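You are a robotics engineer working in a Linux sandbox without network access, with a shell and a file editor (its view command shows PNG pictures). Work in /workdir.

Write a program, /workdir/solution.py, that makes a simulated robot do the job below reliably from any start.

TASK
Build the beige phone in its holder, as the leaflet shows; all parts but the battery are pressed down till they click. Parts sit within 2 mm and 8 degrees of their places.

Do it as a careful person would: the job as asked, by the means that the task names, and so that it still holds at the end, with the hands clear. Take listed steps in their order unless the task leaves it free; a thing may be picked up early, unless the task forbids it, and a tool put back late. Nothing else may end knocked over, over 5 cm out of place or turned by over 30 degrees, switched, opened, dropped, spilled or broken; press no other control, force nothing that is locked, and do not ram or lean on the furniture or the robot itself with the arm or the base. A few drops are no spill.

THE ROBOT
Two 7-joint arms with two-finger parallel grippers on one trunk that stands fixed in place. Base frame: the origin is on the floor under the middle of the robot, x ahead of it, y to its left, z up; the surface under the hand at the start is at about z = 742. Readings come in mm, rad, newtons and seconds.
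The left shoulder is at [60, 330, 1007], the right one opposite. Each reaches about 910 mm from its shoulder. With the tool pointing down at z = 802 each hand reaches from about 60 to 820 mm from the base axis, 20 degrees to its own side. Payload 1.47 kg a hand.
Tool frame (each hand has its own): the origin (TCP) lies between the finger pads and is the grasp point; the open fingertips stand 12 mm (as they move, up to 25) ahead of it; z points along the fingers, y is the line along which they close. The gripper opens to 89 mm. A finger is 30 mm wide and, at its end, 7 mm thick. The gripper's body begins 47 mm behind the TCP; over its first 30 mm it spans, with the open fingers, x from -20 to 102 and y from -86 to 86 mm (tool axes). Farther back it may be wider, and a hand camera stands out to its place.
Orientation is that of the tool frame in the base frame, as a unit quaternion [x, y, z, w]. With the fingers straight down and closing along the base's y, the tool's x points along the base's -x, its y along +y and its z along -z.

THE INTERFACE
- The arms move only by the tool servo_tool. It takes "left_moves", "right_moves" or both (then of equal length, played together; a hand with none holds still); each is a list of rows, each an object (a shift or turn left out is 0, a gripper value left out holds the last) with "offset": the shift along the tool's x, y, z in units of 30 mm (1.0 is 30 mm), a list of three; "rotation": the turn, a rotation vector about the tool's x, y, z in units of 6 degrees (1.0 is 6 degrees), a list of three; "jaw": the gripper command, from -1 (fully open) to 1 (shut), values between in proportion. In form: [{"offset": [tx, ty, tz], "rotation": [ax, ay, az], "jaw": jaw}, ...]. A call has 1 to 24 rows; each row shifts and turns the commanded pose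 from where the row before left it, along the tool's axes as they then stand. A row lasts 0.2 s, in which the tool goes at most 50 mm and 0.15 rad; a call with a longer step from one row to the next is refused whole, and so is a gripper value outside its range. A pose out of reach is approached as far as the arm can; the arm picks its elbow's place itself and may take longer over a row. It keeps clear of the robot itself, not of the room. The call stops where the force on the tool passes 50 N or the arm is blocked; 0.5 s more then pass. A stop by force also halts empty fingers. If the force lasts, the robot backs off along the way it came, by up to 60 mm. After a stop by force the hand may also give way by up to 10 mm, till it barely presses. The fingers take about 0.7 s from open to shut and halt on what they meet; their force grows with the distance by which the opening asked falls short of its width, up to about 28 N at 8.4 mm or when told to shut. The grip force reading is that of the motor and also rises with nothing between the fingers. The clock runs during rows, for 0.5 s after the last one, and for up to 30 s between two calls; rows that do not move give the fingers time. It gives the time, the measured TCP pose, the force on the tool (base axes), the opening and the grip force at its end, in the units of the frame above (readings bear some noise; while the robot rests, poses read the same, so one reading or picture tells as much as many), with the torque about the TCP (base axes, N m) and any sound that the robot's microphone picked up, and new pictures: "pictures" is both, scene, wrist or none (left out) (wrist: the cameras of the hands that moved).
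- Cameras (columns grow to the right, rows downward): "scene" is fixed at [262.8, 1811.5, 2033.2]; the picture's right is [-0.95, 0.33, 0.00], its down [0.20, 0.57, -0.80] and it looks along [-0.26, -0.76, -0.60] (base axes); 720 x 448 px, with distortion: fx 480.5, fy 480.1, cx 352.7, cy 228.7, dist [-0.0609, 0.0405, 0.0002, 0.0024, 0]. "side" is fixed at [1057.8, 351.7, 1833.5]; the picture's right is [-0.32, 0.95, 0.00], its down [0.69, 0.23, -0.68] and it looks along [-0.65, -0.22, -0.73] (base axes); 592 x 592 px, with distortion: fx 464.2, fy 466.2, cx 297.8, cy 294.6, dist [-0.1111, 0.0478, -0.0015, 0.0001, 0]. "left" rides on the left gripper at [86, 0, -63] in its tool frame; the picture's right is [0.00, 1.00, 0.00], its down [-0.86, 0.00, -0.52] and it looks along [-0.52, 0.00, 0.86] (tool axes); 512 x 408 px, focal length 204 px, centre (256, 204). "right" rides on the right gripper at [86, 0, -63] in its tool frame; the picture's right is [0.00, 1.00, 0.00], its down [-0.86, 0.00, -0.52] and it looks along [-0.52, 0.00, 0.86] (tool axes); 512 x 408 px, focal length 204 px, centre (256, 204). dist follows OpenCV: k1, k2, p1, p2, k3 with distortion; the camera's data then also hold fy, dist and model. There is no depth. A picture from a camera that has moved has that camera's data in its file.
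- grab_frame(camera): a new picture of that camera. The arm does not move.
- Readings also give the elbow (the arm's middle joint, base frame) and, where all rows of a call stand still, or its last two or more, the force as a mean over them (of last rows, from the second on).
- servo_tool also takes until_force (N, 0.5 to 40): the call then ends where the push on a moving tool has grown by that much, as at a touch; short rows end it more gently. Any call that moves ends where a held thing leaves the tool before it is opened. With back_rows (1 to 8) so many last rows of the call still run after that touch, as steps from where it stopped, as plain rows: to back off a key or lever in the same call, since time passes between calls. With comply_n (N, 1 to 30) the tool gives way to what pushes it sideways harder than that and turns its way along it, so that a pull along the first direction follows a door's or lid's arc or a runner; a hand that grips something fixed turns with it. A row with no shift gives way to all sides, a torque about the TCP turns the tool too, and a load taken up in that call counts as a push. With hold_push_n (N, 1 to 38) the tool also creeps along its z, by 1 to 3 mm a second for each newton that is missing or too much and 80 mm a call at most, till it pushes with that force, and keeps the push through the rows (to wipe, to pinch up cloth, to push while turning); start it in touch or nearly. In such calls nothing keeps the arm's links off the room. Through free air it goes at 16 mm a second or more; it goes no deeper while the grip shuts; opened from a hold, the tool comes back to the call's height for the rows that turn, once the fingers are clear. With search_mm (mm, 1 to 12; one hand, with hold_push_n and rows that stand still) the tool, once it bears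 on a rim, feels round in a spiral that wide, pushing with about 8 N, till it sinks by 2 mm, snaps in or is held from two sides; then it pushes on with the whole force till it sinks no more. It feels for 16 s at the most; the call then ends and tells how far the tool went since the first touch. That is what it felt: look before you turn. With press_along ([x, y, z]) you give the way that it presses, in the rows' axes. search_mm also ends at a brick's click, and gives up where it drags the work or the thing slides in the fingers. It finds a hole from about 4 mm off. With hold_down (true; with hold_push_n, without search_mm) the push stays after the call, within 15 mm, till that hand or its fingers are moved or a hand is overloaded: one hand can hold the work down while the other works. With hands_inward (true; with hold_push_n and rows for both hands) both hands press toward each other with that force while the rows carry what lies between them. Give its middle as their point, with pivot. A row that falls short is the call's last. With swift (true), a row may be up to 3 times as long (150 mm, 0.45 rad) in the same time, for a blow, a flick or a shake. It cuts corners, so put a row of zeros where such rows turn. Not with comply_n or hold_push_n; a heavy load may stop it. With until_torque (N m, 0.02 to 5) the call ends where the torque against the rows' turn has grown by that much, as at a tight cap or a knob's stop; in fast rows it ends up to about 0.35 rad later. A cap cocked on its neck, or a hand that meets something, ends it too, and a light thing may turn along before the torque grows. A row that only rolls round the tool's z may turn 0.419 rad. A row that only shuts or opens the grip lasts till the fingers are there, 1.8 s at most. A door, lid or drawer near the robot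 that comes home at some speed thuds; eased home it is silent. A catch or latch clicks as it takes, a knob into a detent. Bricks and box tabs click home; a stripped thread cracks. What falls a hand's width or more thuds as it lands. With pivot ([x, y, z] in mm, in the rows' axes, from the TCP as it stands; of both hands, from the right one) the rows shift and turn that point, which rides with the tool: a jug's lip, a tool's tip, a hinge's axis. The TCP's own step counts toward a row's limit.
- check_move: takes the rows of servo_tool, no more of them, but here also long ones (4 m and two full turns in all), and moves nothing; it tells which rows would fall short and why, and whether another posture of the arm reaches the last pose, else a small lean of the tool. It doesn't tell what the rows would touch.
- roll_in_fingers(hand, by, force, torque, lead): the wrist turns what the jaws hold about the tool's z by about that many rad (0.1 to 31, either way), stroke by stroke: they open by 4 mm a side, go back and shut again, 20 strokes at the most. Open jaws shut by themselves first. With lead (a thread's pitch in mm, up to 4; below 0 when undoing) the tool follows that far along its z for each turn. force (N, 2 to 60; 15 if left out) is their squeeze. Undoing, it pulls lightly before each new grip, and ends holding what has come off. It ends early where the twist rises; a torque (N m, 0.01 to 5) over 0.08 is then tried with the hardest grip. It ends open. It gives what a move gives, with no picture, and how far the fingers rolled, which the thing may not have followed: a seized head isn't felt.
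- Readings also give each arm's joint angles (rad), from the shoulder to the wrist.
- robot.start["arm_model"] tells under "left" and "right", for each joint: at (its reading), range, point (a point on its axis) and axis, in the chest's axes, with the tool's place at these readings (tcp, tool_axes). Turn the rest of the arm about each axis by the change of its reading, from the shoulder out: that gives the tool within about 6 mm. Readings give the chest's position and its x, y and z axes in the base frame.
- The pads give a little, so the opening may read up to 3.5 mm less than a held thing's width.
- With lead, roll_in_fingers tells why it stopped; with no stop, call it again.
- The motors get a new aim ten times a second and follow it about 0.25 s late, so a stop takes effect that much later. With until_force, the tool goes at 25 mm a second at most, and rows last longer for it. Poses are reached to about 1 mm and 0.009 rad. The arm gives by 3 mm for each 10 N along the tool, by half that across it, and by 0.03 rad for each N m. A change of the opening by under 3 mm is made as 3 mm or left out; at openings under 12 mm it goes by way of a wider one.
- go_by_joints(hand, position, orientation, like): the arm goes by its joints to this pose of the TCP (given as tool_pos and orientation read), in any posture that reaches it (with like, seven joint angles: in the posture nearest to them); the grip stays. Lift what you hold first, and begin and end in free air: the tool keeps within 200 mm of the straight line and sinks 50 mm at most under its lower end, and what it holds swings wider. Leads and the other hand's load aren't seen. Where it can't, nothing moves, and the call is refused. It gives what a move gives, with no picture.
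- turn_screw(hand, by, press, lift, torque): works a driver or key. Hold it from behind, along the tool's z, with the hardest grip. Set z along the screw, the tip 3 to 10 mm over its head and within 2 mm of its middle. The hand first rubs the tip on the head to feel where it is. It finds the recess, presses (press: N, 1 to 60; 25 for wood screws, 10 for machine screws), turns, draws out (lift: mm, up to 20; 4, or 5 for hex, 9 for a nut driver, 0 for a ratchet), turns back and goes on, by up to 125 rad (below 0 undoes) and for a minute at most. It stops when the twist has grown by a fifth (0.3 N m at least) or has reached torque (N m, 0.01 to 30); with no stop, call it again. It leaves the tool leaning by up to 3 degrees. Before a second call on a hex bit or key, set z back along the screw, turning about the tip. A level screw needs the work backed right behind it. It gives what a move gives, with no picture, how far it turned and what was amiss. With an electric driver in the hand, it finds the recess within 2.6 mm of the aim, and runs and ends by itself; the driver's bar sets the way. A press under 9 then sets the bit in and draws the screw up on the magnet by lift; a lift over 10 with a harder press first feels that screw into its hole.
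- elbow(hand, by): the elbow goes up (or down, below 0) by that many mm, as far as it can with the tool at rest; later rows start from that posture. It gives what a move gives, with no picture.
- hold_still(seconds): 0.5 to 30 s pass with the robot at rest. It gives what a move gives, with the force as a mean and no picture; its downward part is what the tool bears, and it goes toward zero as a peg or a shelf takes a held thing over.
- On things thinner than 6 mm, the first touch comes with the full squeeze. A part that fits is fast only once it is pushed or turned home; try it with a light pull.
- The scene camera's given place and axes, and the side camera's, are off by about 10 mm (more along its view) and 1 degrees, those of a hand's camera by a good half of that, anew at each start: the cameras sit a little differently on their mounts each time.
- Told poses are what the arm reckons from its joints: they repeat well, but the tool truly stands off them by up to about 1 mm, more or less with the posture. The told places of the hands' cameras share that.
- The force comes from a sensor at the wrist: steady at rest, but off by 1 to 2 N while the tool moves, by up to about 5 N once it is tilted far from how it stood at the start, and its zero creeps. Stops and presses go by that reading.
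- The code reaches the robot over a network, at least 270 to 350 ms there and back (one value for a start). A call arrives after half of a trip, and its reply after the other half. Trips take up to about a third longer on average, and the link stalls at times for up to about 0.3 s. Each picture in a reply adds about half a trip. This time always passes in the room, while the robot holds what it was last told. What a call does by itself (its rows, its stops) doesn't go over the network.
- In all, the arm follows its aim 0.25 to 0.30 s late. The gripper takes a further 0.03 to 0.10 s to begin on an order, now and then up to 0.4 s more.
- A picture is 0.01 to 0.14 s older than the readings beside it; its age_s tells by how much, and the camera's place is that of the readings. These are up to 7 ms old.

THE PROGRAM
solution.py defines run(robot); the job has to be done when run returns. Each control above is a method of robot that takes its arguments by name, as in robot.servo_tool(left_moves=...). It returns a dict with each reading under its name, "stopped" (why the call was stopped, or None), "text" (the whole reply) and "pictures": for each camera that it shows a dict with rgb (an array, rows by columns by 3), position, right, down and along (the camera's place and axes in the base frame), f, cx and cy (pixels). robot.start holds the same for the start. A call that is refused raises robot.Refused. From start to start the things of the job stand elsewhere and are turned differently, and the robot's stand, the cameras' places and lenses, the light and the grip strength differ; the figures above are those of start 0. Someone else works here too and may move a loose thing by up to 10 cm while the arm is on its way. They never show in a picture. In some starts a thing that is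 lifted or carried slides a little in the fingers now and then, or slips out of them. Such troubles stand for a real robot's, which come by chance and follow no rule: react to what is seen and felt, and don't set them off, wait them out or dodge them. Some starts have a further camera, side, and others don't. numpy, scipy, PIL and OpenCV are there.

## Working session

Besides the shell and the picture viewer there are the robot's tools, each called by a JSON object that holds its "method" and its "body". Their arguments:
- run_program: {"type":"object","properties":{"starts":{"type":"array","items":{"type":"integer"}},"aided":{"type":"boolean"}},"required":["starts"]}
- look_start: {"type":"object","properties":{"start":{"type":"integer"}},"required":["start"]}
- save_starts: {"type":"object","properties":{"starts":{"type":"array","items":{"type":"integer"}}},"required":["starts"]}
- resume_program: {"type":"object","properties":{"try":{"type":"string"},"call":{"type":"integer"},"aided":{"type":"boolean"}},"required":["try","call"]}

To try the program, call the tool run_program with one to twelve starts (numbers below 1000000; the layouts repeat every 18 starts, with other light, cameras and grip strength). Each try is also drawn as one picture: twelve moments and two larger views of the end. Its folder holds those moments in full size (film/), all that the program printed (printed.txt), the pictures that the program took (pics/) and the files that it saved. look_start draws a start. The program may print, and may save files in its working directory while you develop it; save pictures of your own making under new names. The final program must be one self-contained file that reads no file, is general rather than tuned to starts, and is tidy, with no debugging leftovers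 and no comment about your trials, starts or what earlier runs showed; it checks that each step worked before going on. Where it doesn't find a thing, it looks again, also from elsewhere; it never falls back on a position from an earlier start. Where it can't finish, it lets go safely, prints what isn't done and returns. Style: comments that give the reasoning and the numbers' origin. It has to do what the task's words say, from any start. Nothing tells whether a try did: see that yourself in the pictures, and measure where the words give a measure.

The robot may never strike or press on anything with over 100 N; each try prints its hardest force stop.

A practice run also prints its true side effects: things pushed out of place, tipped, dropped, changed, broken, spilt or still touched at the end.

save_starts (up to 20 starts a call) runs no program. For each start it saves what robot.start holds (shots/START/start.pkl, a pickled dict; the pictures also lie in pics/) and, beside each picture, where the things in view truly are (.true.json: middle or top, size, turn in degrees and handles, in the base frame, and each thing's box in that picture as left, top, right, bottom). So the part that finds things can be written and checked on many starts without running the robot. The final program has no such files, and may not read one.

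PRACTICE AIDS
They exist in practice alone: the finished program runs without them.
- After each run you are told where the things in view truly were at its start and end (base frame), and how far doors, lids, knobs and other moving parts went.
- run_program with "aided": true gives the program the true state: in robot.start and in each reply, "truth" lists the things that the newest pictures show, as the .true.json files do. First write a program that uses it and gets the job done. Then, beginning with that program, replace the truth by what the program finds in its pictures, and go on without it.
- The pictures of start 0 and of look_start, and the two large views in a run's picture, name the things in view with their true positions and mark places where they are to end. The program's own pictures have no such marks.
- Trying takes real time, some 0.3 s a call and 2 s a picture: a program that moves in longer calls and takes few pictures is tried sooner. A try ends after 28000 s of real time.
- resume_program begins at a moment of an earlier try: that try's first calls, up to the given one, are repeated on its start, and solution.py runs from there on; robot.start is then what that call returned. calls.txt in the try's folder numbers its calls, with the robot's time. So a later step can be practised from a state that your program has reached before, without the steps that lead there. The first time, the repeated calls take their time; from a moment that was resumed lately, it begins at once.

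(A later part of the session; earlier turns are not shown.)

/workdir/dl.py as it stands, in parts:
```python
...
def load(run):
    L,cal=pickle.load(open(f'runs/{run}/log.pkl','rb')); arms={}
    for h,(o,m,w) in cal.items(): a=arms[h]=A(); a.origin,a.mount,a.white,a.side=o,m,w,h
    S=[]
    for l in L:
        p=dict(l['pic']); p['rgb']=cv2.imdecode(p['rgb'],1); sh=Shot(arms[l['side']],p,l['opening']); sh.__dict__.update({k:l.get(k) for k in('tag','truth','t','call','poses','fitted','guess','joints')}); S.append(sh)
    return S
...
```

```bash
cd /workdir; cat src/h_job.py; cat dev.py
```

```text
# ---------------------------------------------------------------------------------------------
# The job
# ---------------------------------------------------------------------------------------------
# Twist of the hand, camera ahead of and beside the phone's middle, and lean: the turns show where the camera sits.
CALIBRATION_VIEWS = [(-120, 45, 40, 0), (-50, 10, -30, 25), (0, 45, 50, 0), (0, 45, -50, 0), (60, 10, 30, 25), (120, 45, -40, 0)]
SURVEY_ROWS, SURVEY_COLUMNS = (-140, -55, 30, 115, 170), (-210, -70, 70, 200)
SEARCH_LOW, SEARCH_HIGH = np.array([-288, -235]), np.array([285, 200])  # the mat and a few cm round it
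SURE_SCORE = 1.5        # parts score 4 to 8 on the mat and about 2 on the grey frame; bare ground scores under 1
MOST_PRESS = 38.0       # N; push fits take up to 30, and the robot stops itself at 50
SIDE_STIFFNESS = 2.7    # N for each mm that the arm gives way across the tool


class Job:
    def __init__(self, robot):
        self.robot = robot
        self.arms = [Arm(robot, side) for side in ('left', 'right')]
        self.parts = leaflet()
        self.unparked, self.busy = set(self.arms), None  # only one arm works at a time
        self.favourite = self.arms[0]  # an arm's errors cancel if it looks, takes and places all by itself
        self.leaflet = 150.0
        self.rooms = {}

    # ----- the bench as it is known

    def things(self, *left_out):
        return [(part.prisms, part.pose) for part in self.parts if part.pose is not None and part not in left_out]

    def loose_parts(self):
        return [part for part in self.parts if not part.fitted]

    def room(self, *left_out):
        things = self.things(*left_out)
        key = (self.leaflet, *(place.tobytes() for _, place in things))
        if key not in self.rooms:
            self.rooms = {**dict(list(self.rooms.items())[-1:]), key: Room(things, self.leaflet)}
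        return self.rooms[key]

    def switching(self, arm):
        return 0.0 if arm is self.favourite else 1.0

    # ----- moving

    def park(self, arm):
        side = np.sign(arm.shoulder_in_base[1])
        goal = inverse(arm.origin) @ pose(tool_turn(10 * side), arm.shoulder_in_base + (290, 90 * side, 0))
        arm.follow(self.room().way(arm, goal, FULL_OPENING), FAST, FULL_OPENING)
        self.unparked.discard(arm)
        log('park', arm.side, distance(arm.tool, goal), arm.joints.round())  #D

    def get_ready(self, arm):
        """Brings the arm into its best posture, high over the near side of the bench."""
        heading, span = bearing(-arm.shoulder), np.linalg.norm(arm.shoulder[:2])
        if arm.tool[2, 3] < 120:  # going by the joints, the hand may sink by 50 mm
            arm.follow([shifted(arm.tool, (120 - arm.tool[2, 3]) * UP)], STEADY)
        arm.unwind(pose(tool_turn(heading), 140 * UP - max(span - 470, 0) * towards(heading)))
        self.check_load(arm)

    def travel(self, arm, goal, opening=None):
        """Takes the hand over the things on the bench to a pose in free air."""
        for other in self.unparked - {arm}:
            self.park(other)
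        if arm is not self.busy:
            self.unparked.add(arm)
            self.busy = arm
            self.get_ready(arm)
        room = self.room(*(arm.load or ())[:1])
        for _ in range(3):
            arm.raise_elbow()
            way = room.way(arm, goal, arm.opening if opening is None else opening)
            arm.follow(way, STEADY if arm.load else FAST, opening)
            self.check_load(arm)
            if not arm.is_at(way[-1], 3):  # a joint is at its end; with the elbow back up it may not be
                log('SHORT', arm.side, arm.tool[:3, 3] - way[-1][:3, 3], angle_between(arm.tool, goal), arm.joints)  #D
                arm.raise_elbow()
            if arm.is_at(way[-1], 10):
                if not arm.is_at(goal, 1.5):
                    arm.follow([way[-1], goal], STEADY)
                self.check_load(arm)
                if arm.is_at(goal, 3):
                    return
            log('MISS', arm.side, arm.tool[:3, 3] - goal[:3, 3], angle_between(arm.tool, goal), arm.joints, arm.twist(goal), arm.spare_reach(goal), tool_angles(goal))  #D
            self.get_ready(arm)
        raise Trouble(f'the {arm.side} arm does not reach its goal')

    def check_load(self, arm):
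        if arm.load and arm.opening < arm.load[2] - 4:
            part, held, _ = arm.load
            part.pose, part.trust, arm.load = arm.tool @ held, 0.0, None
            part.pose[2, 3] = BARE_BENCH.at(part.pose[:3, 3])
            raise Trouble(f'the {part.name} slipped out of the fingers')

    # ----- finding the phone

    def find_phone(self):
        """Sets the arms' origins roughly, from the first pictures or else from further ones."""
        shots = [Shot(arm, self.robot.start['pictures'][arm.side], arm.opening) for arm in self.arms]
        for x in (420, 560, 300, None):
            mat = find_mat(shots)
            if mat is not None:
                score, frame, _ = max((match_frame(shot, mat, 130, range(-180, 180, 4), [1.0]) for shot in shots[-2:]),
                                      key=lambda match: match[0])
                log('phone', score, frame[:3, 3], bearing(frame[:3, 0]))  #D
                if score > 0.4:
                    for arm in self.arms:
                        arm.origin = arm.origin @ frame
                    return
            for arm in self.arms if x else ():
                goal = pose(tool_turn(0, 20), (x, 170 * np.sign(arm.shoulder[1]), 260))
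                arm.follow(arm.sweep_to(goal), FAST)
                shots.append(arm.look())
        raise Trouble('the phone is not in sight')

    def calibrate(self, arm):
        """The camera's told place is several mm off. Views of the frame from all round, and a touch, correct that."""
        for _ in range(3):
            shots = []
            for twist, ahead, aside, lean in CALIBRATION_VIEWS:
                heading = bearing(-arm.shoulder) + twist * np.sign(arm.shoulder_in_base[1])
                camera = ahead * towards(heading) + aside * towards(heading + 90) + 135 * UP
                self.travel(arm, self.room().view_like(arm, camera, heading, lean)[0], FULL_OPENING)
                shots.append(arm.look())
            before = arm.origin, arm.mount
            matches = [match_frame(shot, (0, 0), 30, np.arange(-6, 7, 1.5), np.arange(0.88, 1.13, 0.04)) for shot in shots]
            share = fit_frame(arm, shots, matches)
            log('share', share, [round(float(m[0]), 2) for m in matches])  #D
            if share > 0.5:
                self.feel_height(arm)
                fit_frame(arm, shots)
                arm.white = white_balance(shots)
                return
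            arm.origin, arm.mount = before
        raise Trouble(f'the {arm.side} camera does not make out the frame')

    def feel_height(self, arm):
        """Touches the floor of the battery's pocket."""
        tool, cost = self.room().press_pose(arm, np.array([0, -11, RIM + 0.5]))
        if np.isfinite(cost):
            floor = shifted(tool, (POCKET_FLOOR - RIM - 0.5) * UP)
            self.travel(arm, shifted(floor, 14 * UP), 0)
            arm.lower(shifted(floor, -10 * UP))
            arm.look()
            tips = carry_all(np.array([arm.tool, floor]), finger_points(0, 0))[..., 2].min(1)
            arm.rise(15)
            log('touch', arm.side, tips[0] - tips[1], tool_angles(tool))  #D
            arm.origin = shifted(arm.origin, (tips[0] - tips[1]) * UP)

    # ----- finding parts

    def look_from(self, cameras):
        """Views from as near as the arms come to these places, each given with the hand's heading and lean."""
        self.leaflet = 150.0
        stops = {arm: [] for arm in self.arms}
        for camera, heading, lean in cameras:
            camera, options = np.array(camera, float), []
            for arm in self.arms:
                tool, cost = self.room().view_like(arm, camera, heading, lean)
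                options.append((cost + np.linalg.norm(camera - arm.shoulder) / 300, tool, arm))
            cost, tool, arm = min(options, key=lambda option: option[0])
            if np.isfinite(cost):
                stops[arm].append(tool)
        views = []
        for arm in sorted(self.arms, key=lambda each: each is not self.busy):
            for tool in stops[arm]:
                self.travel(arm, tool, FULL_OPENING)
                log_tag('survey')  #D
                views.append(View(arm.look()))
        return views

    def survey(self):
        """Looks over the whole mat and finds the loose parts, the plainest first. Returns the views."""
        views = self.look_from(((x, y, 130), 90, 10) for i, x in enumerate(SURVEY_COLUMNS) for y in SURVEY_ROWS[::(-1) ** i])
        # Until a part is looked for, it is taken to score more than any does.
        waiting = {part: Find(None, 14.0) for part in self.loose_parts()}
        for part in waiting:
            part.pose, part.trust = None, 0.0
        while waiting:
            part = max(waiting, key=lambda each: waiting[each].score * each.area)
            find = waiting.pop(part)
            if find.pose is None:
                find = Search(part, views, self.things()).within(SEARCH_LOW, SEARCH_HIGH)
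                if find.score > SURE_SCORE / 2:
                    waiting[part] = find
                else: log_found('missed', part, *find, self.arms[0])  #D
                continue
            part.pose = find.pose
            log_found('survey', part, *find, self.arms[0])  #D
            for other, rival in waiting.items():
                if rival.pose is not None and distance(find.pose, rival.pose) < (part.size.max() + other.size.max()) / 2 + 5:
                    waiting[other] = rival._replace(pose=None)
        return views

    def look_closely(self, part):
        """Looks at where the part should be, from two sides. Returns whether it is there, and corrects its pose."""
        for _ in range(2):
            self.leaflet = max(150.0, carry(part.pose, part.rough.hull)[:, 1].max() + 12)
            shots, room = [], self.room()
            for _ in range(2):
                tool, cost, arm = min(((*room.close_view(arm, part, shots), arm) for arm in self.arms),
                                      key=lambda option: option[1] + 4 * self.switching(option[2]))
                if not np.isfinite(cost):
                    return False
                self.travel(arm, tool, FULL_OPENING)
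                log_tag(part.name)  #D
                shots.append(arm.look())
            search = Search(part, [View(shot) for shot in shots], self.things(part))
            middle = carry(part.pose, part.middle)[:2]
            expected = search.near(part.pose)
            other = search.within(np.maximum(middle - 25, SEARCH_LOW), np.minimum(middle + 25, SEARCH_HIGH))
            find = search.by_its_mark(other if other.score > expected.score + part.trust / 2 else expected)
            log_found('close', part, *find, arm, f'exp {expected.score:.1f} other {other.score:.1f} mark {getattr(search, "debug", "")}')  #D
            if max(other.score, expected.score + part.trust) < SURE_SCORE:
                return False
            moved, part.pose = distance(find.pose, part.pose), find.pose
            if moved < 12:
                break
        return True

    def wider_looks(self, part):
        """Sets of views in which to seek a part that is not where it was, the cheapest first."""
        if part.pose is not None:
            x, y = np.clip(part.pose[:2, 3], (-160, -100), (160, 80))
            yield self.look_from(((x + aside, y + ahead, 140), 90, 10)
                                 for aside in (-60, 60) for ahead in np.sign(aside) * np.array([-50, 30, 100]))
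        yield self.survey()

    def locate(self, part):
        if part.pose is not None and self.look_closely(part):
            return
        part.trust = 0.0
        for views in self.wider_looks(part):
            ruled_out = []
            for _ in range(2):
                part.pose, score = Search(part, views, self.things(part)).within(SEARCH_LOW, SEARCH_HIGH, ruled_out)
                log_found('sought', part, part.pose, score, self.arms[0])  #D
                if score < SURE_SCORE / 2:
                    break
                if self.look_closely(part):
                    return
                ruled_out.append(part.pose)
            part.pose = None
        raise Trouble(f'the {part.name} is not to be found')

    # ----- handling parts

    def plan(self, part):
        """The best move of the part to its place, or onto the mat if it has to be turned or gripped anew first."""
        room = self.room(part)
        options = [(grips, arm) for grips in [Grips(part, faces, room) for faces in part.grips] for arm in self.arms]

        def best(moves):
            return min(moves, key=lambda move: move.cost + 0.6 * self.switching(move.arm))

        direct = best(move_to_place(*option) for option in options) if tilt_of(part.pose) < 14 else NO_MOVE
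        if direct.cost < 4 + 3 * part.detours:
            return direct
        spots = Spots(part, self.arms, self.things(part), ())
        # A part is righted a quarter turn at a time. If there is no room for that, it first moves as it lies.
        upper = part.upper_side(part.pose)
        better = [UP] if upper[2] >= 0 else np.rint(towards(np.arange(0, 360, 90)))
        detour = best(move_to_mat(*option, spots, side) for option in options for side in better)
        if upper[2] < 1 and detour.cost > 12:
            plain = best(move_to_mat(*option, spots, upper) for option in options)
            detour = best([detour, plain._replace(cost=plain.cost + 12 + 3 * part.detours)])
        log('direct', direct.cost, 'detour', detour.cost)  #D
        return direct if direct.cost < detour.cost + 3 + 3 * part.detours else detour

    def pick_up(self, part, move):
        arm, tool = move.arm, part.pose @ move.grip
        log_move(part, move)  #D
        self.travel(arm, shifted(tool, (part.size.min() + 8) * UP), move.opening)
        arm.settle(shifted(tool, (part.size.min() + 8) * UP))
        if arm.lower(tool) > 2:
            arm.rise(15)
            raise Trouble(f'the fingers met something over the {part.name}')
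        arm.settle(tool)
        miss = (inverse(tool) @ arm.tool)[:3, 3]
        arm.open_to(0)
        log('  grip', part.name, 'miss', miss, 'width', arm.opening, '/', move.width)  #D
        if not move.width - 3.5 < arm.opening < move.width + 2:
            arm.open_to(move.opening)
            arm.rise(15)
            raise Trouble(f'the fingers did not close on the {part.name} as they should')
        arm.load = (part, shifted(inverse(move.grip), -miss * (1, 0, 1)), arm.opening)
        arm.rise(12)
        self.check_load(arm)

    def put_down(self, move):
        arm = move.arm
        part, held, _ = arm.load
        tool = move.goal @ inverse(held)
        self.travel(arm, shifted(tool, 10 * UP))
        arm.settle(shifted(tool, 10 * UP))
        early = arm.lower(shifted(tool, -4 * UP)) - 4
        self.check_load(arm)
        log('  touch', early, 'off', (arm.tool @ held)[:3, 3] - part.rest[:3, 3])  #D
        log_hand(self, 'down', arm, part, arm.tool @ held)  #D
        self.let_go(arm, RELEASE_ROOM if move.to_place else GRIP_ROOM)
        part.trust = SURE_SCORE * move.to_place

    def let_go(self, arm, room):
        part, held, width = arm.load
        part.pose, part.trust, arm.load = part.laid_flat(arm.tool @ held), 0.0, None
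        arm.open_to(width + room)
        arm.rise(15)

    def empty_hands(self):
        """Sets down, where it is, whatever a hand still holds."""
        for arm in self.arms:
            if arm.load:
                arm.lower(shifted(arm.tool, -arm.tool[2, 3] * UP))
                self.let_go(arm, RELEASE_ROOM)

    def press_home(self, part):
        """Presses with the shut fingertips, harder step by step, till it clicks. Returns whether it did."""
        room, spot = self.room(part), carry(part.seat, part.press)
        tool, cost, arm = min(((*room.press_pose(arm, spot), arm) for arm in self.arms),
                              key=lambda option: option[1] + 1.5 * self.switching(option[2]))
        self.travel(arm, shifted(tool, 10 * UP), 0)
        arm.settle(shifted(tool, 10 * UP))
        idle, clicks = arm.feel(), arm.clicks
        arm.lower(shifted(tool, -3 * UP))
        force, pushed = arm.feel() - idle, np.zeros(3)
        log('  press', part.name, arm.side, 'cost', cost, tool_angles(tool), 'at', arm.tool[:3, 3] - tool[:3, 3], force)  #D
        while arm.clicks == clicks and force[2] < MOST_PRESS and pushed[2] > -18:
            # The arm gives way aslant under the push, and the side force that comes of it would jam the part.
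            shift = force * (1, 1, 0) / SIDE_STIFFNESS - 1.3 * UP
            force, pushed = arm.feel(shift) - idle, pushed + shift
            log('     ', arm.tool[:3, 3] - tool[:3, 3], force)  #D
        arm.feel(-pushed)
        arm.rise(12)
        return arm.clicks > clicks

    def fit(self, part):
        """Works on the part, one step at a time and with a fresh look before each, till it is in."""
        if part.pose is not None:
            self.favourite = self.plan(part).arm or self.favourite
        pressed = False
        for _ in range(12):
            log_state(self, part)  #D
            self.locate(part)
            try:
                if part.lies_in_place() and not pressed:
                    pressed = True
                    if part.press is None or self.press_home(part):
                        part.pose, part.fitted = part.seat, True
                        log_hand(self, 'FITTED', self.busy, part, part.pose)  #D
                        return
                    if DEV_SKIP and self.parts.index(part) > 9:  #D
                        part.pose, part.fitted = part.seat, True  #D
                        log_hand(self, 'GAVEUP', self.busy, part, part.pose)  #D
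                        return  #D
                    continue
                pressed, move = False, self.plan(part)
                if move.arm is None:
                    raise Trouble(f'there is no way to grip the {part.name}')
                self.favourite = move.arm
                self.pick_up(part, move)
                self.put_down(move)
                part.detours += not move.to_place
            except Trouble as trouble:
                log('TROUBLE', trouble)  #D
                self.empty_hands()
        raise Trouble(f'the {part.name} is not in its place')

    def do(self):
        self.find_phone()
        for arm in self.arms:
            self.calibrate(arm)
        self.survey()
        for part in self.parts:
            self.fit(part)
        self.park(self.busy)


def run(robot):
    job = Job(robot)
    log_job(job)  #D
    try:
        job.do()
    except Trouble as trouble:
        print(f'Not done: {trouble}.')


# ----- development only
import pickle, time, contextlib, traceback, os
np.set_printoptions(precision=1, suppress=True, linewidth=200)
DEV = dict(t=0, truth={}, tag='cal', shots=[], job=None, calls=0, states=[])
DEV_SKIP = True
BUDGET = 2600
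REN = {'new main board': 'main board', 'new battery': 'battery'}
class OverBudget(Exception): pass
def log(*a):
    print(f"{DEV['t']:6.0f} #{DEV['calls']}", *[round(float(x), 2) if isinstance(x, (float, np.floating)) else x for x in a], flush=True)
def log_tag(t): DEV['tag'] = t
def log_job(j): DEV['job'] = j
def log_reply(arm, r):
    if r is not arm.robot.start: DEV['calls'] += 1
    DEV['t'] = r['time_s']; DEV['reply'] = r
    if r.get('truth') and (r.get('pictures') or not DEV['truth']): DEV['truth'] = {**DEV['truth'], **{REN.get(t['name'], t['name']): {**t, 't': DEV['t']} for t in r['truth']}}
    if r.get('heard'): log('HEARD', r['heard'])
    if r.get('stopped') and 'as much as was asked' not in r['stopped']: log('STOP', r['stopped'][:200])
    if DEV['t'] > DEV.get('t0', 0) + BUDGET: raise OverBudget()
def log_shot(shot, pic):
    j = DEV['job']; p = dict(pic); p['rgb'] = cv2.imencode('.png', shot.rgb)[1]
    DEV['shots'].append(dict(tag=DEV['tag'], side=shot.arm.side, pic=p, opening=shot.opening, truth=DEV['truth'], t=DEV['t'], call=DEV['calls'], joints=shot.arm.joints,
                             poses={q.name: q.pose for q in j.parts}, fitted=[q.name for q in j.parts if q.fitted]))
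def log_state(j, part):
    log('STATE', part.name)
    DEV['states'].append(dict(t=DEV['t'], calls=DEV['calls'], parts={p.name: (p.pose, p.fitted, p.trust, p.detours) for p in j.parts}, busy=j.busy.side,
                              arms={a.side: (a.origin, a.mount, a.white) for a in j.arms}))
def truth_error(part, P, arm):
    t = DEV['truth'].get(part.name)
    if t is None or P is None: return ''
    T = inverse(arm.origin) @ pose(turn('z', t['yaw']), t['centre']); c = carry(P, (0, 0, part.size[2] / 2))
    return f"err {c - T[:3, 3]} yaw {wrap(bearing(P[:3, 0]) - bearing(T[:3, 0]), part.period):.0f} true tilt {t['tilt']}" + (' (old)' if t['t'] < DEV['t'] else '')
def log_found(kind, part, P, score, arm, more=''):
    log(kind, part.name, *([None] if P is None else [P[:3, 3], round(bearing(P[:3, 0])), f't{tilt_of(P):.0f}']), f'score {score:.1f}', truth_error(part, P, arm), more)
def log_move(part, m):
    a, b = part.pose @ m.grip, m.goal @ m.grip
    log('MOVE', part.name, m.arm.side, 'cost', m.cost, 'w', m.width, 'pick', tool_angles(a).round(), 'put', tool_angles(b).round(), 'tw', round(m.arm.twist(a)), round(m.arm.twist(b)),
        'tip', carry(m.grip, (0, 0, tip_depth(m.width))), 'goal', m.goal[:3, 3], round(tilt_of(m.goal)))
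def log_hand(job, kind, arm, part, P):
    if DEV['truth']: log_tag(kind + ':' + part.name); arm.look(); DEV['shots'][-1]['guess'] = P
    log('  ' + kind, part.name, truth_error(part, P, arm))
def resumed(robot):
    name = open('/workdir/resume.txt').read().strip(); now = robot.start
    st = min(pickle.load(open(f'/workdir/runs/{name}/states.pkl', 'rb')), key=lambda s: abs(s['t'] - now['time_s']))
    first = pickle.load(open(f'/workdir/shots/{int(name.split("start")[1]) % 18}/start.pkl', 'rb'))
    robot.start = {**{k: first[k] for k in ('arm_model', 'chest axes', 'chest position')}, **now}
    j = Job(robot); log_job(j); DEV['t0'] = now['time_s']; DEV['calls'] = st['calls']; log('resumed', st['t'], now['time_s'])
    for a in j.arms:
        a.origin, a.mount, a.white = st['arms'][a.side]
        if a.side == st['busy']: j.busy = j.favourite = a; j.unparked = {a}
    for p in j.parts:
        p.pose, p.fitted, p.trust, p.detours = st['parts'][p.name]
        if p.fitted: p.pose = p.seat
    if 'experiment' in globals(): return experiment(j)
    for p in j.loose_parts(): j.fit(p)
    j.park(j.busy)
_run = run
def run(robot):
    t0 = time.process_time()
    with open('out.txt', 'w') as f, contextlib.redirect_stdout(f):
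        try: resumed(robot) if robot.start['time_s'] > 5 else _run(robot)
        except Exception: traceback.print_exc(file=f)
        log('END cpu', time.process_time() - t0)
    j = DEV['job']
    pickle.dump((DEV['shots'], {a.side: (a.origin, a.mount, a.white) for a in j.arms}), open('log.pkl', 'wb'))
    pickle.dump(DEV['states'], open('states.pkl', 'wb'))
    print('left:', [p.name for p in j.parts if not p.fitted], round(DEV['t']))
```

```bash
cd /workdir; cat dl.py; cat fake.py; cat lg.sh; cat t24.py; cat d9.py; ls runs; ls runs/018_start10; ls shots/10 shots/10/pics 2>/dev/null
```

```text
"""Loads the dev log of a run: shots with the job's state."""
from fake import *
class A: pass
def load(run):
    L,cal=pickle.load(open(f'runs/{run}/log.pkl','rb')); arms={}
    for h,(o,m,w) in cal.items(): a=arms[h]=A(); a.origin,a.mount,a.white,a.side=o,m,w,h
    S=[]
    for l in L:
        p=dict(l['pic']); p['rgb']=cv2.imdecode(p['rgb'],1); sh=Shot(arms[l['side']],p,l['opening']); sh.__dict__.update({k:l.get(k) for k in('tag','truth','t','call','poses','fitted','guess','joints')}); S.append(sh)
    return S
PARTS={p.name:p for p in leaflet()}
def true_pose(sh,n):
    t=sh.truth[n]; P=inverse(sh.arm.origin)@pose(turn('z',t['yaw']),t['centre']); P[2,3]-=PARTS[n].size[2]/2; return P
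def crop(sh,c,things=(),half=22,px=240,gam=.7):
    import copy
    c=np.array(c,float); p=sh.pixels(c); r=half*204/max(carry(inverse(sh.camera),c)[2],1); h=px/2; k=h/r
    M=np.array([[k,0,h-k*p[0]],[0,k,h-k*p[1]]]); b=copy.copy(sh)
    b.rgb=np.clip(255*(cv2.warpAffine(sh.rgb,M,(px,px),flags=cv2.INTER_CUBIC)/255.)**gam,0,255).astype(np.uint8); b.focal=sh.focal*k; b.centre=sh.centre*k+M[:,2]
    if not things: return b.rgb
    pt,dp=draw(b,things,None,1); e=(pt!=np.roll(pt,1,0))|(pt!=np.roll(pt,1,1)); im=b.rgb.copy(); im[e]=(255,0,255); return im
def sheet(ims,cols=4,name='v/a.png'):
    ims=list(ims)
    while len(ims)%cols: ims.append(ims[0]*0)
    cv2.imwrite(name,np.vstack([np.hstack(ims[i:i+cols]) for i in range(0,len(ims),cols)])[...,::-1])
"""Offline check of the planner: parts at the poses found in run 009, no pictures."""
import pickle,sys,time,glob
exec(compile(open('/workdir/solution.py').read(),'solution.py','exec'))
cv2.setNumThreads(1)
class R:
    class Refused(Exception): pass
def setup(s):
    R.start=pickle.load(open(f'shots/{s}/start.pkl','rb')); job=Job(R); log_job(job)
    ph=pickle.load(open('v/phones.pkl','rb'))[s]
    for a in job.arms: a.origin=shifted(ph,-25*UP)
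    cl={**{n:(P,) for n,P in pickle.load(open(f'v/known{s}.pkl','rb')).items()},**pickle.load(open(f'v/close{s}.pkl','rb'))}
    for p in job.parts: p.pose=cl[p.name][0]
    return job
if __name__=='__main__':
  for s in map(int,sys.argv[1:]):
    job=setup(s); print('---',s)
    for p in job.parts:
        t0=time.time(); job.leaflet=max(150.0, carry(p.pose, p.rough.hull)[:, 1].max() + 12)
        for k in range(4):
            m=job.plan(p); tp=m.to_place
            if m.arm is None: print('NO MOVE',p.name,p.pose[:3,3],tilt_of(p.pose)); break
            log_move(p,m)
            if tp: break
            p.pose=p.laid_flat(m.goal); p.pose[2,3]-=carry(p.pose,p.rough.hull)[:,2].min(); p.detours+=1
        if p.press:
            r=[job.room(p).press_pose(a,carry(p.seat,p.press)) for a in job.arms]; t,c=min(r,key=lambda x:x[1])
            if c>.5: print('   press',round(c,1),tool_angles(t))
        if time.time()-t0>4: print('   time',round(time.time()-t0))
        p.pose,p.fitted=p.seat,True
#!/bin/bash
# lg.sh RUN [FROM_REGEX] [N]: the log without the routine lines
sed -n "/${2:-.}/,\$p" runs/$1/out.txt | grep -v '^ *[0-9]* #[0-9]*       \[\|STATE\|HEARD snap\|#[0-9]* park\|#[0-9]* unwind\|#[0-9]* elbow\|#[0-9]* cal \|  press \|  down ' | sed 's/  */ /g; s/np.float32(\([0-9.]\{4\}\)[0-9]*)/\1/g; s/ mark $//; s/true tilt/tt/; s/\[ /[/g; s/ \]/]/g' | cut -c1-${W:-175} | head -${3:-60}
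"""close looks of run 009: true part (hint = known pose), marks"""
from d9 import *
names=sys.argv[2].split(',') if len(sys.argv)>2 else list(PARTS)
for s in (STARTS if sys.argv[1]=='all' else map(int,sys.argv[1].split(','))):
    S=load9(s); K=known(s); out=[]
    for n in names:
        p=PARTS[n]; V=[View(x) for x in S if x.tag==n][:2]
        if not V: continue
        se=Search(p,V,[(SHAPES[m],P) for m,P in K.items() if m!=n]); c=carry(K[n],p.middle)[:2]; t0=time.time()
        f=se.within(c-25,c+25); se.debug=None; g=se.by_its_mark(f); t=V[-1].shot.truth[n]
        if g.pose is None: out.append(f'{n}: none'); continue
        T=inverse(V[0].shot.arm.origin)@pose(turn('z',t['yaw']),t['centre'])
        e=np.linalg.norm((carry(g.pose,(0,0,p.size[2]/2))-T[:3,3])[:2]); yaw=wrap(bearing(g.pose[:3,0])-bearing(T[:3,0]),p.period)
        out.append(f"{n[:7]} {g.score:.1f} e{e:.1f} y{yaw:.0f} t{tilt_of(g.pose):.0f}/{t['tilt']}"+(f" mark {se.debug[0]:.2f} {se.debug[1]:.2f}" if se.debug else ''))
    print(s,' | '.join(out),flush=True)
"""Run 009's shots (12 layouts) for the present solution.py."""
from dl import *
STARTS=[0,1,2,3,4,5,6,7,9,12,14,15]
def load9(s,run='009'):
    L,cal=pickle.load(open(f'/workdir/runs/{run}_start{s}/log.pkl','rb')); arms={}
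    for h,(m,p) in cal.items(): a=arms[h]=A();a.mount=m;a.origin=shifted(p,(0,0,-25));a.side=h
    S=[];T={}
    for l in L:
        if l['side'] not in arms: continue
        sh=Shot(arms[l['side']],l['pic'],l['opening']);sh.tag=REN.get(l['tag'],l['tag']);T={**T,**{REN.get(t['name'],t['name']):t for t in l['truth'] or []}};sh.truth=T;S.append(sh)
    for a in arms.values(): a.white=white_balance([x for x in S if x.arm is a and x.tag=='cal']).astype(np.float32)
    return S
def known(s):
    return {**pickle.load(open(f'v/known{s}.pkl','rb')),**{n:v[0] for n,v in pickle.load(open(f'v/close{s}.pkl','rb')).items()}}
002_start12
003_start12
004_start12
005_start12
006_start12
007_start12
008_start0
008_start1
008_start2
008_start3
008_start5
008_start8
009_start0
009_start1
009_start12
009_start14
009_start15
009_start2
009_start3
009_start4
009_start5
009_start6
009_start7
009_start9
010_start12
011_start12
012_start12
013_start12
014_start12
015_start12
016_start13
016_start16
017_start0
017_start4
018_start10
018_start13
018_start16
018_start4
018_start5
018_start6
calls.txt
film
film.png
log.pkl
out.txt
pics
printed.txt
solution.py
states.pkl
shots/10:
pics
start.pkl

shots/10/pics:
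000_left.json
000_left.png
000_left.true.json
000_right.json
000_right.png
000_right.true.json
000_scene.json
000_scene.png
000_scene.true.json
000_side.json
000_side.png
000_side.true.json
```

```bash
cd /workdir; ./lg.sh 018_start4 "survey port" 120
```

```text
 186 #91 survey port board [113.5 121.1 -0.3] -12 t0 score 6.0 err [0.4 0.1 -0.2] yaw -1 tt 0 (old) 
 186 #91 survey speaker box [74.5 -139.4 0.] 25 t0 score 7.3 err [-0.2 -0.3 -0.3] yaw -0 tt 0 
 186 #91 survey main camera [-84.4 9.1 0.1] 51 t0 score 5.9 err [-0.1 0.2 -0.3] yaw -1 tt 0 (old) 
 186 #91 survey earpiece [77.1 -28.5 0.1] -24 t0 score 7.0 err [0.2 -0.4 -0.3] yaw 1 tt 0 (old) 
 186 #91 survey wide camera [-124.2 -113.5 0.2] -11 t0 score 6.4 err [0.5 -0.1 0.4] yaw 1 tt 0 (old) 
 186 #91 survey headphone socket [114.5 -124.7 7.] 0 t0 score 5.5 err [-0.4 -0.4 -0.4] yaw 0 tt 0 
 186 #91 survey vibration motor [170.4 -141. 0.1] -7 t0 score 5.4 err [0.3 0.4 0.5] yaw -0 tt 0 
 186 #91 survey front camera [-48.4 -147.2 -0.2] -45 t0 score 5.9 err [0. 0.2 -0.3] yaw 1 tt 0 
 226 #98 close port board [113.3 121.3 -0.3] -11 t0 score 5.7 err [-0. 1. -0.6] yaw -0 tt 0 exp 5.7 other 5.7
 226 #98 MOVE port board right cost 0.04 w 24 pick [-101. 0. -0.] put [-90. 0. -0.] tw 106 94 tip [-0. -5.3 0.] goal [1.5 -63. 25.] 0
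 239 #106 grip port board miss [-0.4 0.1 -0.4] width 24.1 / 24
 250 #112 touch 0.3 off [0.4 0.3 0.3]
 262 #120 close port board [1.8 -63.3 24.7] 2 t0 score 2.4 err [-0.3 0.8 -0.6] yaw 2 tt 0 exp 2.4 other 2.4
 288 #135 FITTED port board err [-0.5 1.1 -0.8] yaw 0 tt 0
 301 #141 close main board [218.9 9.4 4.3] 34 t11 score 5.5 err [-0.7 0.5 0.] yaw 0 tt 11 exp 5.5 other 5.5
 301 #141 MOVE main board right cost 2.57 w 44 pick [124. 1. 11.] put [90. 0. -0.] tw -28 -72 tip [0. 14.7 2.] goal [9. 46. 25.] 0
 311 #146 STOP stopped in row 1 (right hand): the held thing left the tool; the commanded pose is now the measured one
 311 #146 grip main board miss [-0. 0.1 0.] width 0.0 / 44
 314 #148 TROUBLE the fingers did not close on the main board as they should
 325 #153 close main board [218.4 11.1 4.] 32 t11 score 5.6 err [-0.5 1.5 -0.3] yaw 0 tt 11 exp 5.6 other 5.6
 325 #153 MOVE main board right cost 3.47 w 44 pick [122. 0. 11.] put [90. 0. -0.] tw -30 -73 tip [-0. 5.7 2.5] goal [9. 46. 25.] 0
 337 #157 grip main board miss [-0.5 0.3 -0.1] width 43.9 / 44
 346 #161 touch -0.42 off [0. 0.1 -0.4]
 364 #171 close main board [8.5 45.9 24.9] 1 t0 score 2.3 err [-0. 0.4 -0.4] yaw 1 tt 0 exp 2.3 other 2.3
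 390 #186 FITTED main board err [-0.3 1.2 -0.8] yaw 0 tt 0
 390 #186 direct 7.93 detour 8.1
 404 #192 close front camera [-48.5 -147.2 -0.1] -46 t0 score 7.1 err [-0.2 1. -0.7] yaw 1 tt 0 exp 7.1 other 7.0 mark [0.51, 0.08]
 404 #192 direct 7.93 detour 8.09
 404 #192 MOVE front camera right cost 7.93 w 8 pick [134. 0. -0.] put [90. 0. -0.] tw -48 -71 tip [-16.5 0. 0.2] goal [-5.5 69.5 25.] 0
 418 #200 grip front camera miss [-0.2 0.2 -0.5] width 7.9 / 8
 427 #204 touch 0.05 off [0.3 0.3 -0.]
 441 #212 close front camera [-5.7 69.3 24.7] -91 t0 score 4.5 err [-0.9 0.5 0.1] yaw 0 tt 0 exp 4.5 other 4.7 mark [0.30, 0.08]
 471 #230 FITTED front camera err [-0.7 0.7 -0.1] yaw 1 tt 0
 482 #235 close earpiece [76.8 -28.6 -0.] 156 t0 score 8.0 err [-0.2 0.2 -0.8] yaw 1 tt 0 exp 7.8 other 8.0
 482 #235 MOVE earpiece right cost 1.01 w 8 pick [156. 0. -0.] put [180. 0. -0.] tw -15 19 tip [-1.5 0. 2.5] goal [14.5 69.5 25.3] 0
 497 #242 grip earpiece miss [0.2 -0.5 0.2] width 7.9 / 8
 504 #246 touch 0.81 off [-0.3 -0.6 1.1]
 517 #254 close earpiece [14.7 69.7 24.7] 179 t0 score 3.0 err [-0.3 0.9 -0.1] yaw 0 tt 0 exp 3.0 other 3.2
 549 #271 FITTED earpiece err [-0.4 0.7 -0.3] yaw 1 tt 0
 563 #277 close wide camera [-124.3 -113.7 -0.1] -12 t0 score 6.8 err [0.3 0.4 -0.4] yaw 0 tt 0 exp 6.8 other 6.8
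 563 #277 MOVE wide camera right cost 0.15 w 11 pick [-102. 0. -0.] put [180. 0. -0.] tw 77 15 tip [-0. -6. 1.] goal [-24. 44.5 25.] 0
 575 #281 grip wide camera miss [-0.6 0. 0.2] width 11.2 / 11
 583 #285 touch -0.36 off [0.1 -0.5 -0.3]
 595 #293 close wide camera [-24.3 44.7 25.2] -89 t0 score 4.7 err [-0.3 0.6 -0.1] yaw 1 tt 0 exp 4.7 other 4.7
 626 #311 FITTED wide camera err [-0. 0.4 -0.8] yaw 0 tt 0
 637 #316 close main camera [-84.4 8.9 -0.3] 52 t0 score 6.9 err [-0.2 0.8 -1.1] yaw 0 tt 0 exp 6.9 other 6.9
 637 #316 MOVE main camera right cost 1.94 w 14 pick [-128. -3. -0.] put [-90. -3. -0.] tw 62 106 tip [3. -0. 3.7] goal [-24. 65. 25.4] 0
 655 #325 grip main camera miss [-0.2 -0.8 0.4] width 14.0 / 14
 665 #331 touch 0.33 off [-0.1 -0.6 0.7]
 680 #339 close main camera [-24.5 64.8 25.] 90 t0 score 4.5 err [-0.5 0.9 0.1] yaw 1 tt 0 exp 4.5 other 4.5
 706 #354 FITTED main camera err [-0.8 0.4 -0.3] yaw 1 tt 0
 720 #360 close speaker box [74.1 -139.4 -0.] 26 t0 score 7.7 err [-0.6 0.5 -0.9] yaw -0 tt 0 exp 7.7 other 7.7
 720 #360 MOVE speaker box right cost 0.19 w 17 pick [-154. -0. -0.] put [180. 0. -0.] tw 23 5 tip [7.5 -0. 0.5] goal [23.2 -61.5 25.] 0
 734 #366 grip speaker box miss [-0. 0.3 0.] width 16.9 / 17
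 744 #372 touch 0.16 off [0.3 -0.6 0.2]
 756 #381 close speaker box [23. -61.1 25.] 0 t0 score 2.7 err [-0.9 0.9 0.1] yaw 0 tt 0 exp 2.7 other 0.7
 786 #399 FITTED speaker box err [-0.8 0.5 -0.3] yaw 0 tt 0
 798 #405 close headphone socket [114.3 -124.8 7.1] 0 t0 score 5.4 err [-0.8 0.3 -0.7] yaw 0 tt 0 exp 5.4 other 5.4
 798 #405 MOVE headphone socket right cost 0.26 w 14 pick [-180. 0. -0.] put [180. 0. -0.] tw -2 4 tip [-10.5 0. 1.] goal [-17. -65. 25.] 0
 811 #411 grip headphone socket miss [-0. -0.2 -0.] width 14.0 / 14
 819 #416 touch -0.35 off [-0.5 -0.6 -0.4]
 831 #424 close headphone socket [-17.5 -65.1 25.1] 0 t0 score 6.2 err [-0.4 1.1 0.3] yaw 0 tt 0 exp 6.2 other 6.2
 864 #443 FITTED headphone socket err [-0.6 0.5 -0.3] yaw 0 tt 0
 877 #448 close vibration motor [170.4 -141.2 -0.3] -1 t0 score 5.6 err [0.1 1. -0.4] yaw 0 tt 0 exp 5.6 other 5.6
 877 #448 MOVE vibration motor right cost 0.96 w 9 pick [89. 0. -0.] put [180. 0. -0.] tw -94 5 tip [0. 10.5 0.5] goal [-27.5 -59.5 25.] 0
 894 #456 grip vibration motor miss [0.3 -0.6 -0.7] width 8.6 / 9
 905 #462 touch -0.7 off [0.1 -0.5 -0.7]
 918 #470 close vibration motor [-28.1 -59.4 24.7] 84 t0 score 1.4 err [-0.4 0.5 -0.4] yaw 0 tt 0 exp 1.4 other 1.5
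 946 #487 FITTED vibration motor err [-0.5 1. -0.6] yaw 0 tt 0
 960 #492 close battery [-110.5 87.2 6.7] -5 t0 score 6.2 err [-0.3 0.5 -0.6] yaw 0 tt 0 exp 6.2 other 6.2 mark [0.32, 0.04]
 960 #492 MOVE battery right cost 0.0 w 58 pick [-95. 0. -0.] put [-90. 0. -0.] tw 102 100 tip [0. -0. 3.5] goal [-0.5 -11. 23.5] 0
 972 #500 grip battery miss [0.5 0.2 0.2] width 58.0 / 58
 981 #505 touch -0.3 off [0.1 0.8 -0.3]
 996 #513 close battery [-0.2 -10.7 24.7] 0 t0 score 0.6 err [0.5 1.1 1.4] yaw 0 tt 0 exp 0.6 other 0.7 mark [0.27, 0.01]
 998 #514 FITTED battery err [0.2 0.8 0.2] yaw 0 tt 0
 1017 #521 close flex cable [-169.3 -166.9 -1.] 12 t2 score 4.8 err [-0.1 0.7 0.1] yaw 0 tt 1 exp 4.8 other 4.8
 1017 #521 MOVE flex cable left cost 0.43 w 14 pick [102. 1. -2.] put [90. 0. -0.] tw -21 -8 tip [-0. -12. 2.8] goal [3.5 -11. 27.5] 0
 1030 #527 grip flex cable miss [0. -0.3 0.6] width 14.0 / 14
 1041 #533 touch -0.98 off [0.2 0.1 -0.9]
 1056 #541 close flex cable [3.6 -10.8 26.3] 0 t0 score 2.4 err [-0.5 -0.5 0.4] yaw 0 tt 0 exp 2.4 other 2.4
 1085 #558 FITTED flex cable err [0.1 0. 1.1] yaw 0 tt 0
 1099 #563 close lower cover [192.8 -55.8 1.3] -17 t5 score 6.9 err [-0.2 -0.5 -0.5] yaw 0 tt 4 exp 6.9 other 6.9
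 1099 #563 MOVE lower cover left cost 0.29 w 52 pick [73. -2. -5.] put [90. 0. -0.] tw -7 -9 tip [0. -0. 4.5] goal [1.2 -63.3 26.5] 0
 1108 #568 grip lower cover miss [0.2 -0.1 -0.5] width 51.5 / 52
 1117 #572 touch -0.58 off [-1.4 1.1 -0.6]
 1131 #580 close lower cover [-0. -62.4 25.3] 3 t0 score 2.5 err [0.2 0.3 -0.5] yaw 0 tt 0 exp 2.5 other 2.5
 1166 #601 FITTED lower cover err [1.4 -0.7 0.2] yaw -3 tt 0
 1174 #605 close upper cover [25.9 -203.9 -0.3] -99 t0 score 3.9 err [-0.6 0.2 0.8] yaw -1 tt 3 exp 3.9 other 3.9
 1174 #605 MOVE upper cover left cost 0.0 w 45 pick [81. 0. -0.] put [180. 0. -0.] tw -18 83 tip [0. 0. 4.5] goal [10.5 52.5 26.5] 0
 1187 #611 grip upper cover miss [-0.3 -0.1 -0.2] width 0.0 / 45
 1191 #613 TROUBLE the fingers did not close on the upper cover as they should
 1201 #618 close upper cover [38.1 -206.9 -1.] -102 t2 score 3.6 err [-0.5 0.7 0.1] yaw 0 tt 3 exp 3.5 other 3.6
 1211 #623 close upper cover [37.8 -207.1 -0.3] -102 t0 score 3.8 err [-0.7 0.5 0.8] yaw -0 tt 3 exp 3.8 other 3.8
 1211 #623 MOVE upper cover left cost 0.0 w 45 pick [78. 0. -0.] put [180. 0. -0.] tw -19 83 tip [0. 0. 4.] goal [10.5 52.5 26.5] 0
 1224 #628 grip upper cover miss [0.1 0.4 0.2] width 0.0 / 45
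 1228 #630 TROUBLE the fingers did not close on the upper cover as they should
 1238 #635 close upper cover [44.7 -208.6 -1.2] -103 t3 score 3.7 err [-0.9 0.4 -0.1] yaw -0 tt 3 exp 3.7 other 3.7
 1238 #635 MOVE upper cover left cost 0.07 w 45 pick [77. 3. -0.] put [180. 0. -0.] tw -20 83 tip [0. 0. 4.5] goal [10.5 52.5 26.5] 0
 1252 #641 grip upper cover miss [0.5 0.1 -0.3] width 0.0 / 45
 1255 #643 TROUBLE the fingers did not close on the upper cover as they should
 1262 #647 close upper cover [62.8 -210.5 -1.1] -102 t3 score 3.2 err [-1.2 -0.1 -0.] yaw 1 tt 3 exp 3.2 other 3.1
 1271 #651 close upper cover [62.8 -210.9 -0.3] -103 t0 score 3.7 err [-1.2 -0.3 0.8] yaw 0 tt 3 exp 3.7 other 3.7
 1271 #651 MOVE upper cover left cost 0.0 w 45 pick [77. -0. -0.] put [180. 0. -0.] tw -16 83 tip [0. 0. 4.] goal [10.5 52.5 26.5] 0
 1281 #655 grip upper cover miss [0. -0.1 0.5] width 45.4 / 45
 1291 #660 touch -0.0 off [-1.6 0. 0.]
 1306 #668 close upper cover [8.5 52.4 25.3] -3 t0 score 3.2 err [-0.7 -0.2 -0.6] yaw 1 tt 0 exp 3.2 other 3.2
 1340 #688 FITTED upper cover err [1.4 -0.1 0.1] yaw 3 tt 0
 1353 #693 close back shell [-226.9 -13.3 -0.3] 17 t0 score 5.1 err [0.2 -1.1 0.3] yaw 0 tt 0 exp 5.1 other 5.1
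 1353 #693 MOVE back shell left cost 0.5 w 38 pick [-163. -0. -0.] put [180. 0. -0.] tw 78 82 tip [0. -6. 14.5] goal [0. 0. 26.5] 0
 1367 #698 grip back shell miss [0. -0.5 -0.6] width 37.1 / 38
 1376 #703 touch 4.3 off [0.7 -0.4 4.3]
 1390 #712 close back shell [-0.8 -0.1 24.7] -1 t0 score 6.0 err [0. -0.4 0.3] yaw 1 tt 0 exp 6.0 other 6.0
 1430 #735 FITTED back shell err [0.1 -1. 1.6] yaw 0 tt 0
 1446 #742 close camera window [-30.6 -154.6 7.1] 180 t0 score 5.2 err [-0.5 -0.1 -0.4] yaw -0 tt 0 exp 5.2 other 5.2
 1446 #742 MOVE camera window left cost 0.0 w 38 pick [180. 0. -0.] put [180. 0. -0.] tw 75 80 tip [-0. -0. -0.2] goal [-24. 55. 35.] 0
 1461 #749 grip camera window miss [-0.3 -0.3 -0.] width 37.4 / 38
 1470 #753 touch -1.3 off [0.6 -0.3 -1.3]
 1484 #761 close camera window [-22.8 54.9 33.8] -179 t0 score 5.5 err [-0.1 0.1 0.2] yaw -0 tt 0 exp 5.5 other 5.5
 1516 #780 FITTED camera window err [-2. -0.5 1.] yaw 0 tt 0
 1521 #781 END cpu 90.19
```

```bash
cd /workdir; python3 - <<'E'
import json,glob
import numpy as np
for s in range(18):
    T={}
    for f in glob.glob(f'shots/{s}/pics/*.true.json'):
        d=json.load(open(f))
        if s==0 and 'scene' in f: print(str(d)[:900])
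    break
E
cat show_truth.py
```

```text
{'time_s': 0.0, 'things': [{'name': 'new battery', 'centre': [667.0, -7.0, 752.0], 'size': [58.0, 76.0, 6.0], 'yaw': -135.0, 'tilt': 0, 'foot_top_z': [749.0, 755.0], 'box': [116, 235, 138, 248]}, {'name': 'new main board', 'centre': [420.0, -141.0, 744.0], 'size': [44.0, 31.0, 4.0], 'yaw': -147.0, 'tilt': 0, 'foot_top_z': [742.0, 746.0], 'box': [178, 211, 189, 218]}, {'name': 'port board', 'centre': [379.0, -113.0, 744.0], 'size': [24.0, 18.0, 4.0], 'yaw': -146.0, 'tilt': 0, 'foot_top_z': [742.0, 746.0]}, {'name': 'earpiece', 'centre': [425.0, 46.0, 745.0], 'size': [16.0, 8.0, 5.0], 'yaw': -134.0, 'tilt': 0, 'foot_top_z': [742.0, 747.0]}, {'name': 'front camera', 'centre': [428.0, 4.0, 745.0], 'size': [8.0, 8.0, 6.0], 'yaw': 138.0, 'tilt': 0, 'foot_top_z': [742.0, 747.0]}, {'name': 'main camera', 'centre': [497.0, -86.0, 746.0], 'size': [14.0, 14.0, 7.0], 'yaw': 157.0, 'tilt': 0, 'foot_t
import json,sys,glob
def truth(s):
    d={}
    for f in glob.glob(f'shots/{s}/pics/*.true.json'):
        for t in json.load(open(f))['things']:
            d[t['name']]=t
    return d
if __name__=='__main__':
  for s in sys.argv[1:]:
    print('--',s)
    for n,t in sorted(truth(s).items()):
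        print(f"{n:20s}",t['centre'],t['size'],t['yaw'],t['tilt'],t['foot_top_z'],{k:v for k,v in t.items() if k not in('name','centre','size','yaw','tilt','foot_top_z','box')} or '')
```

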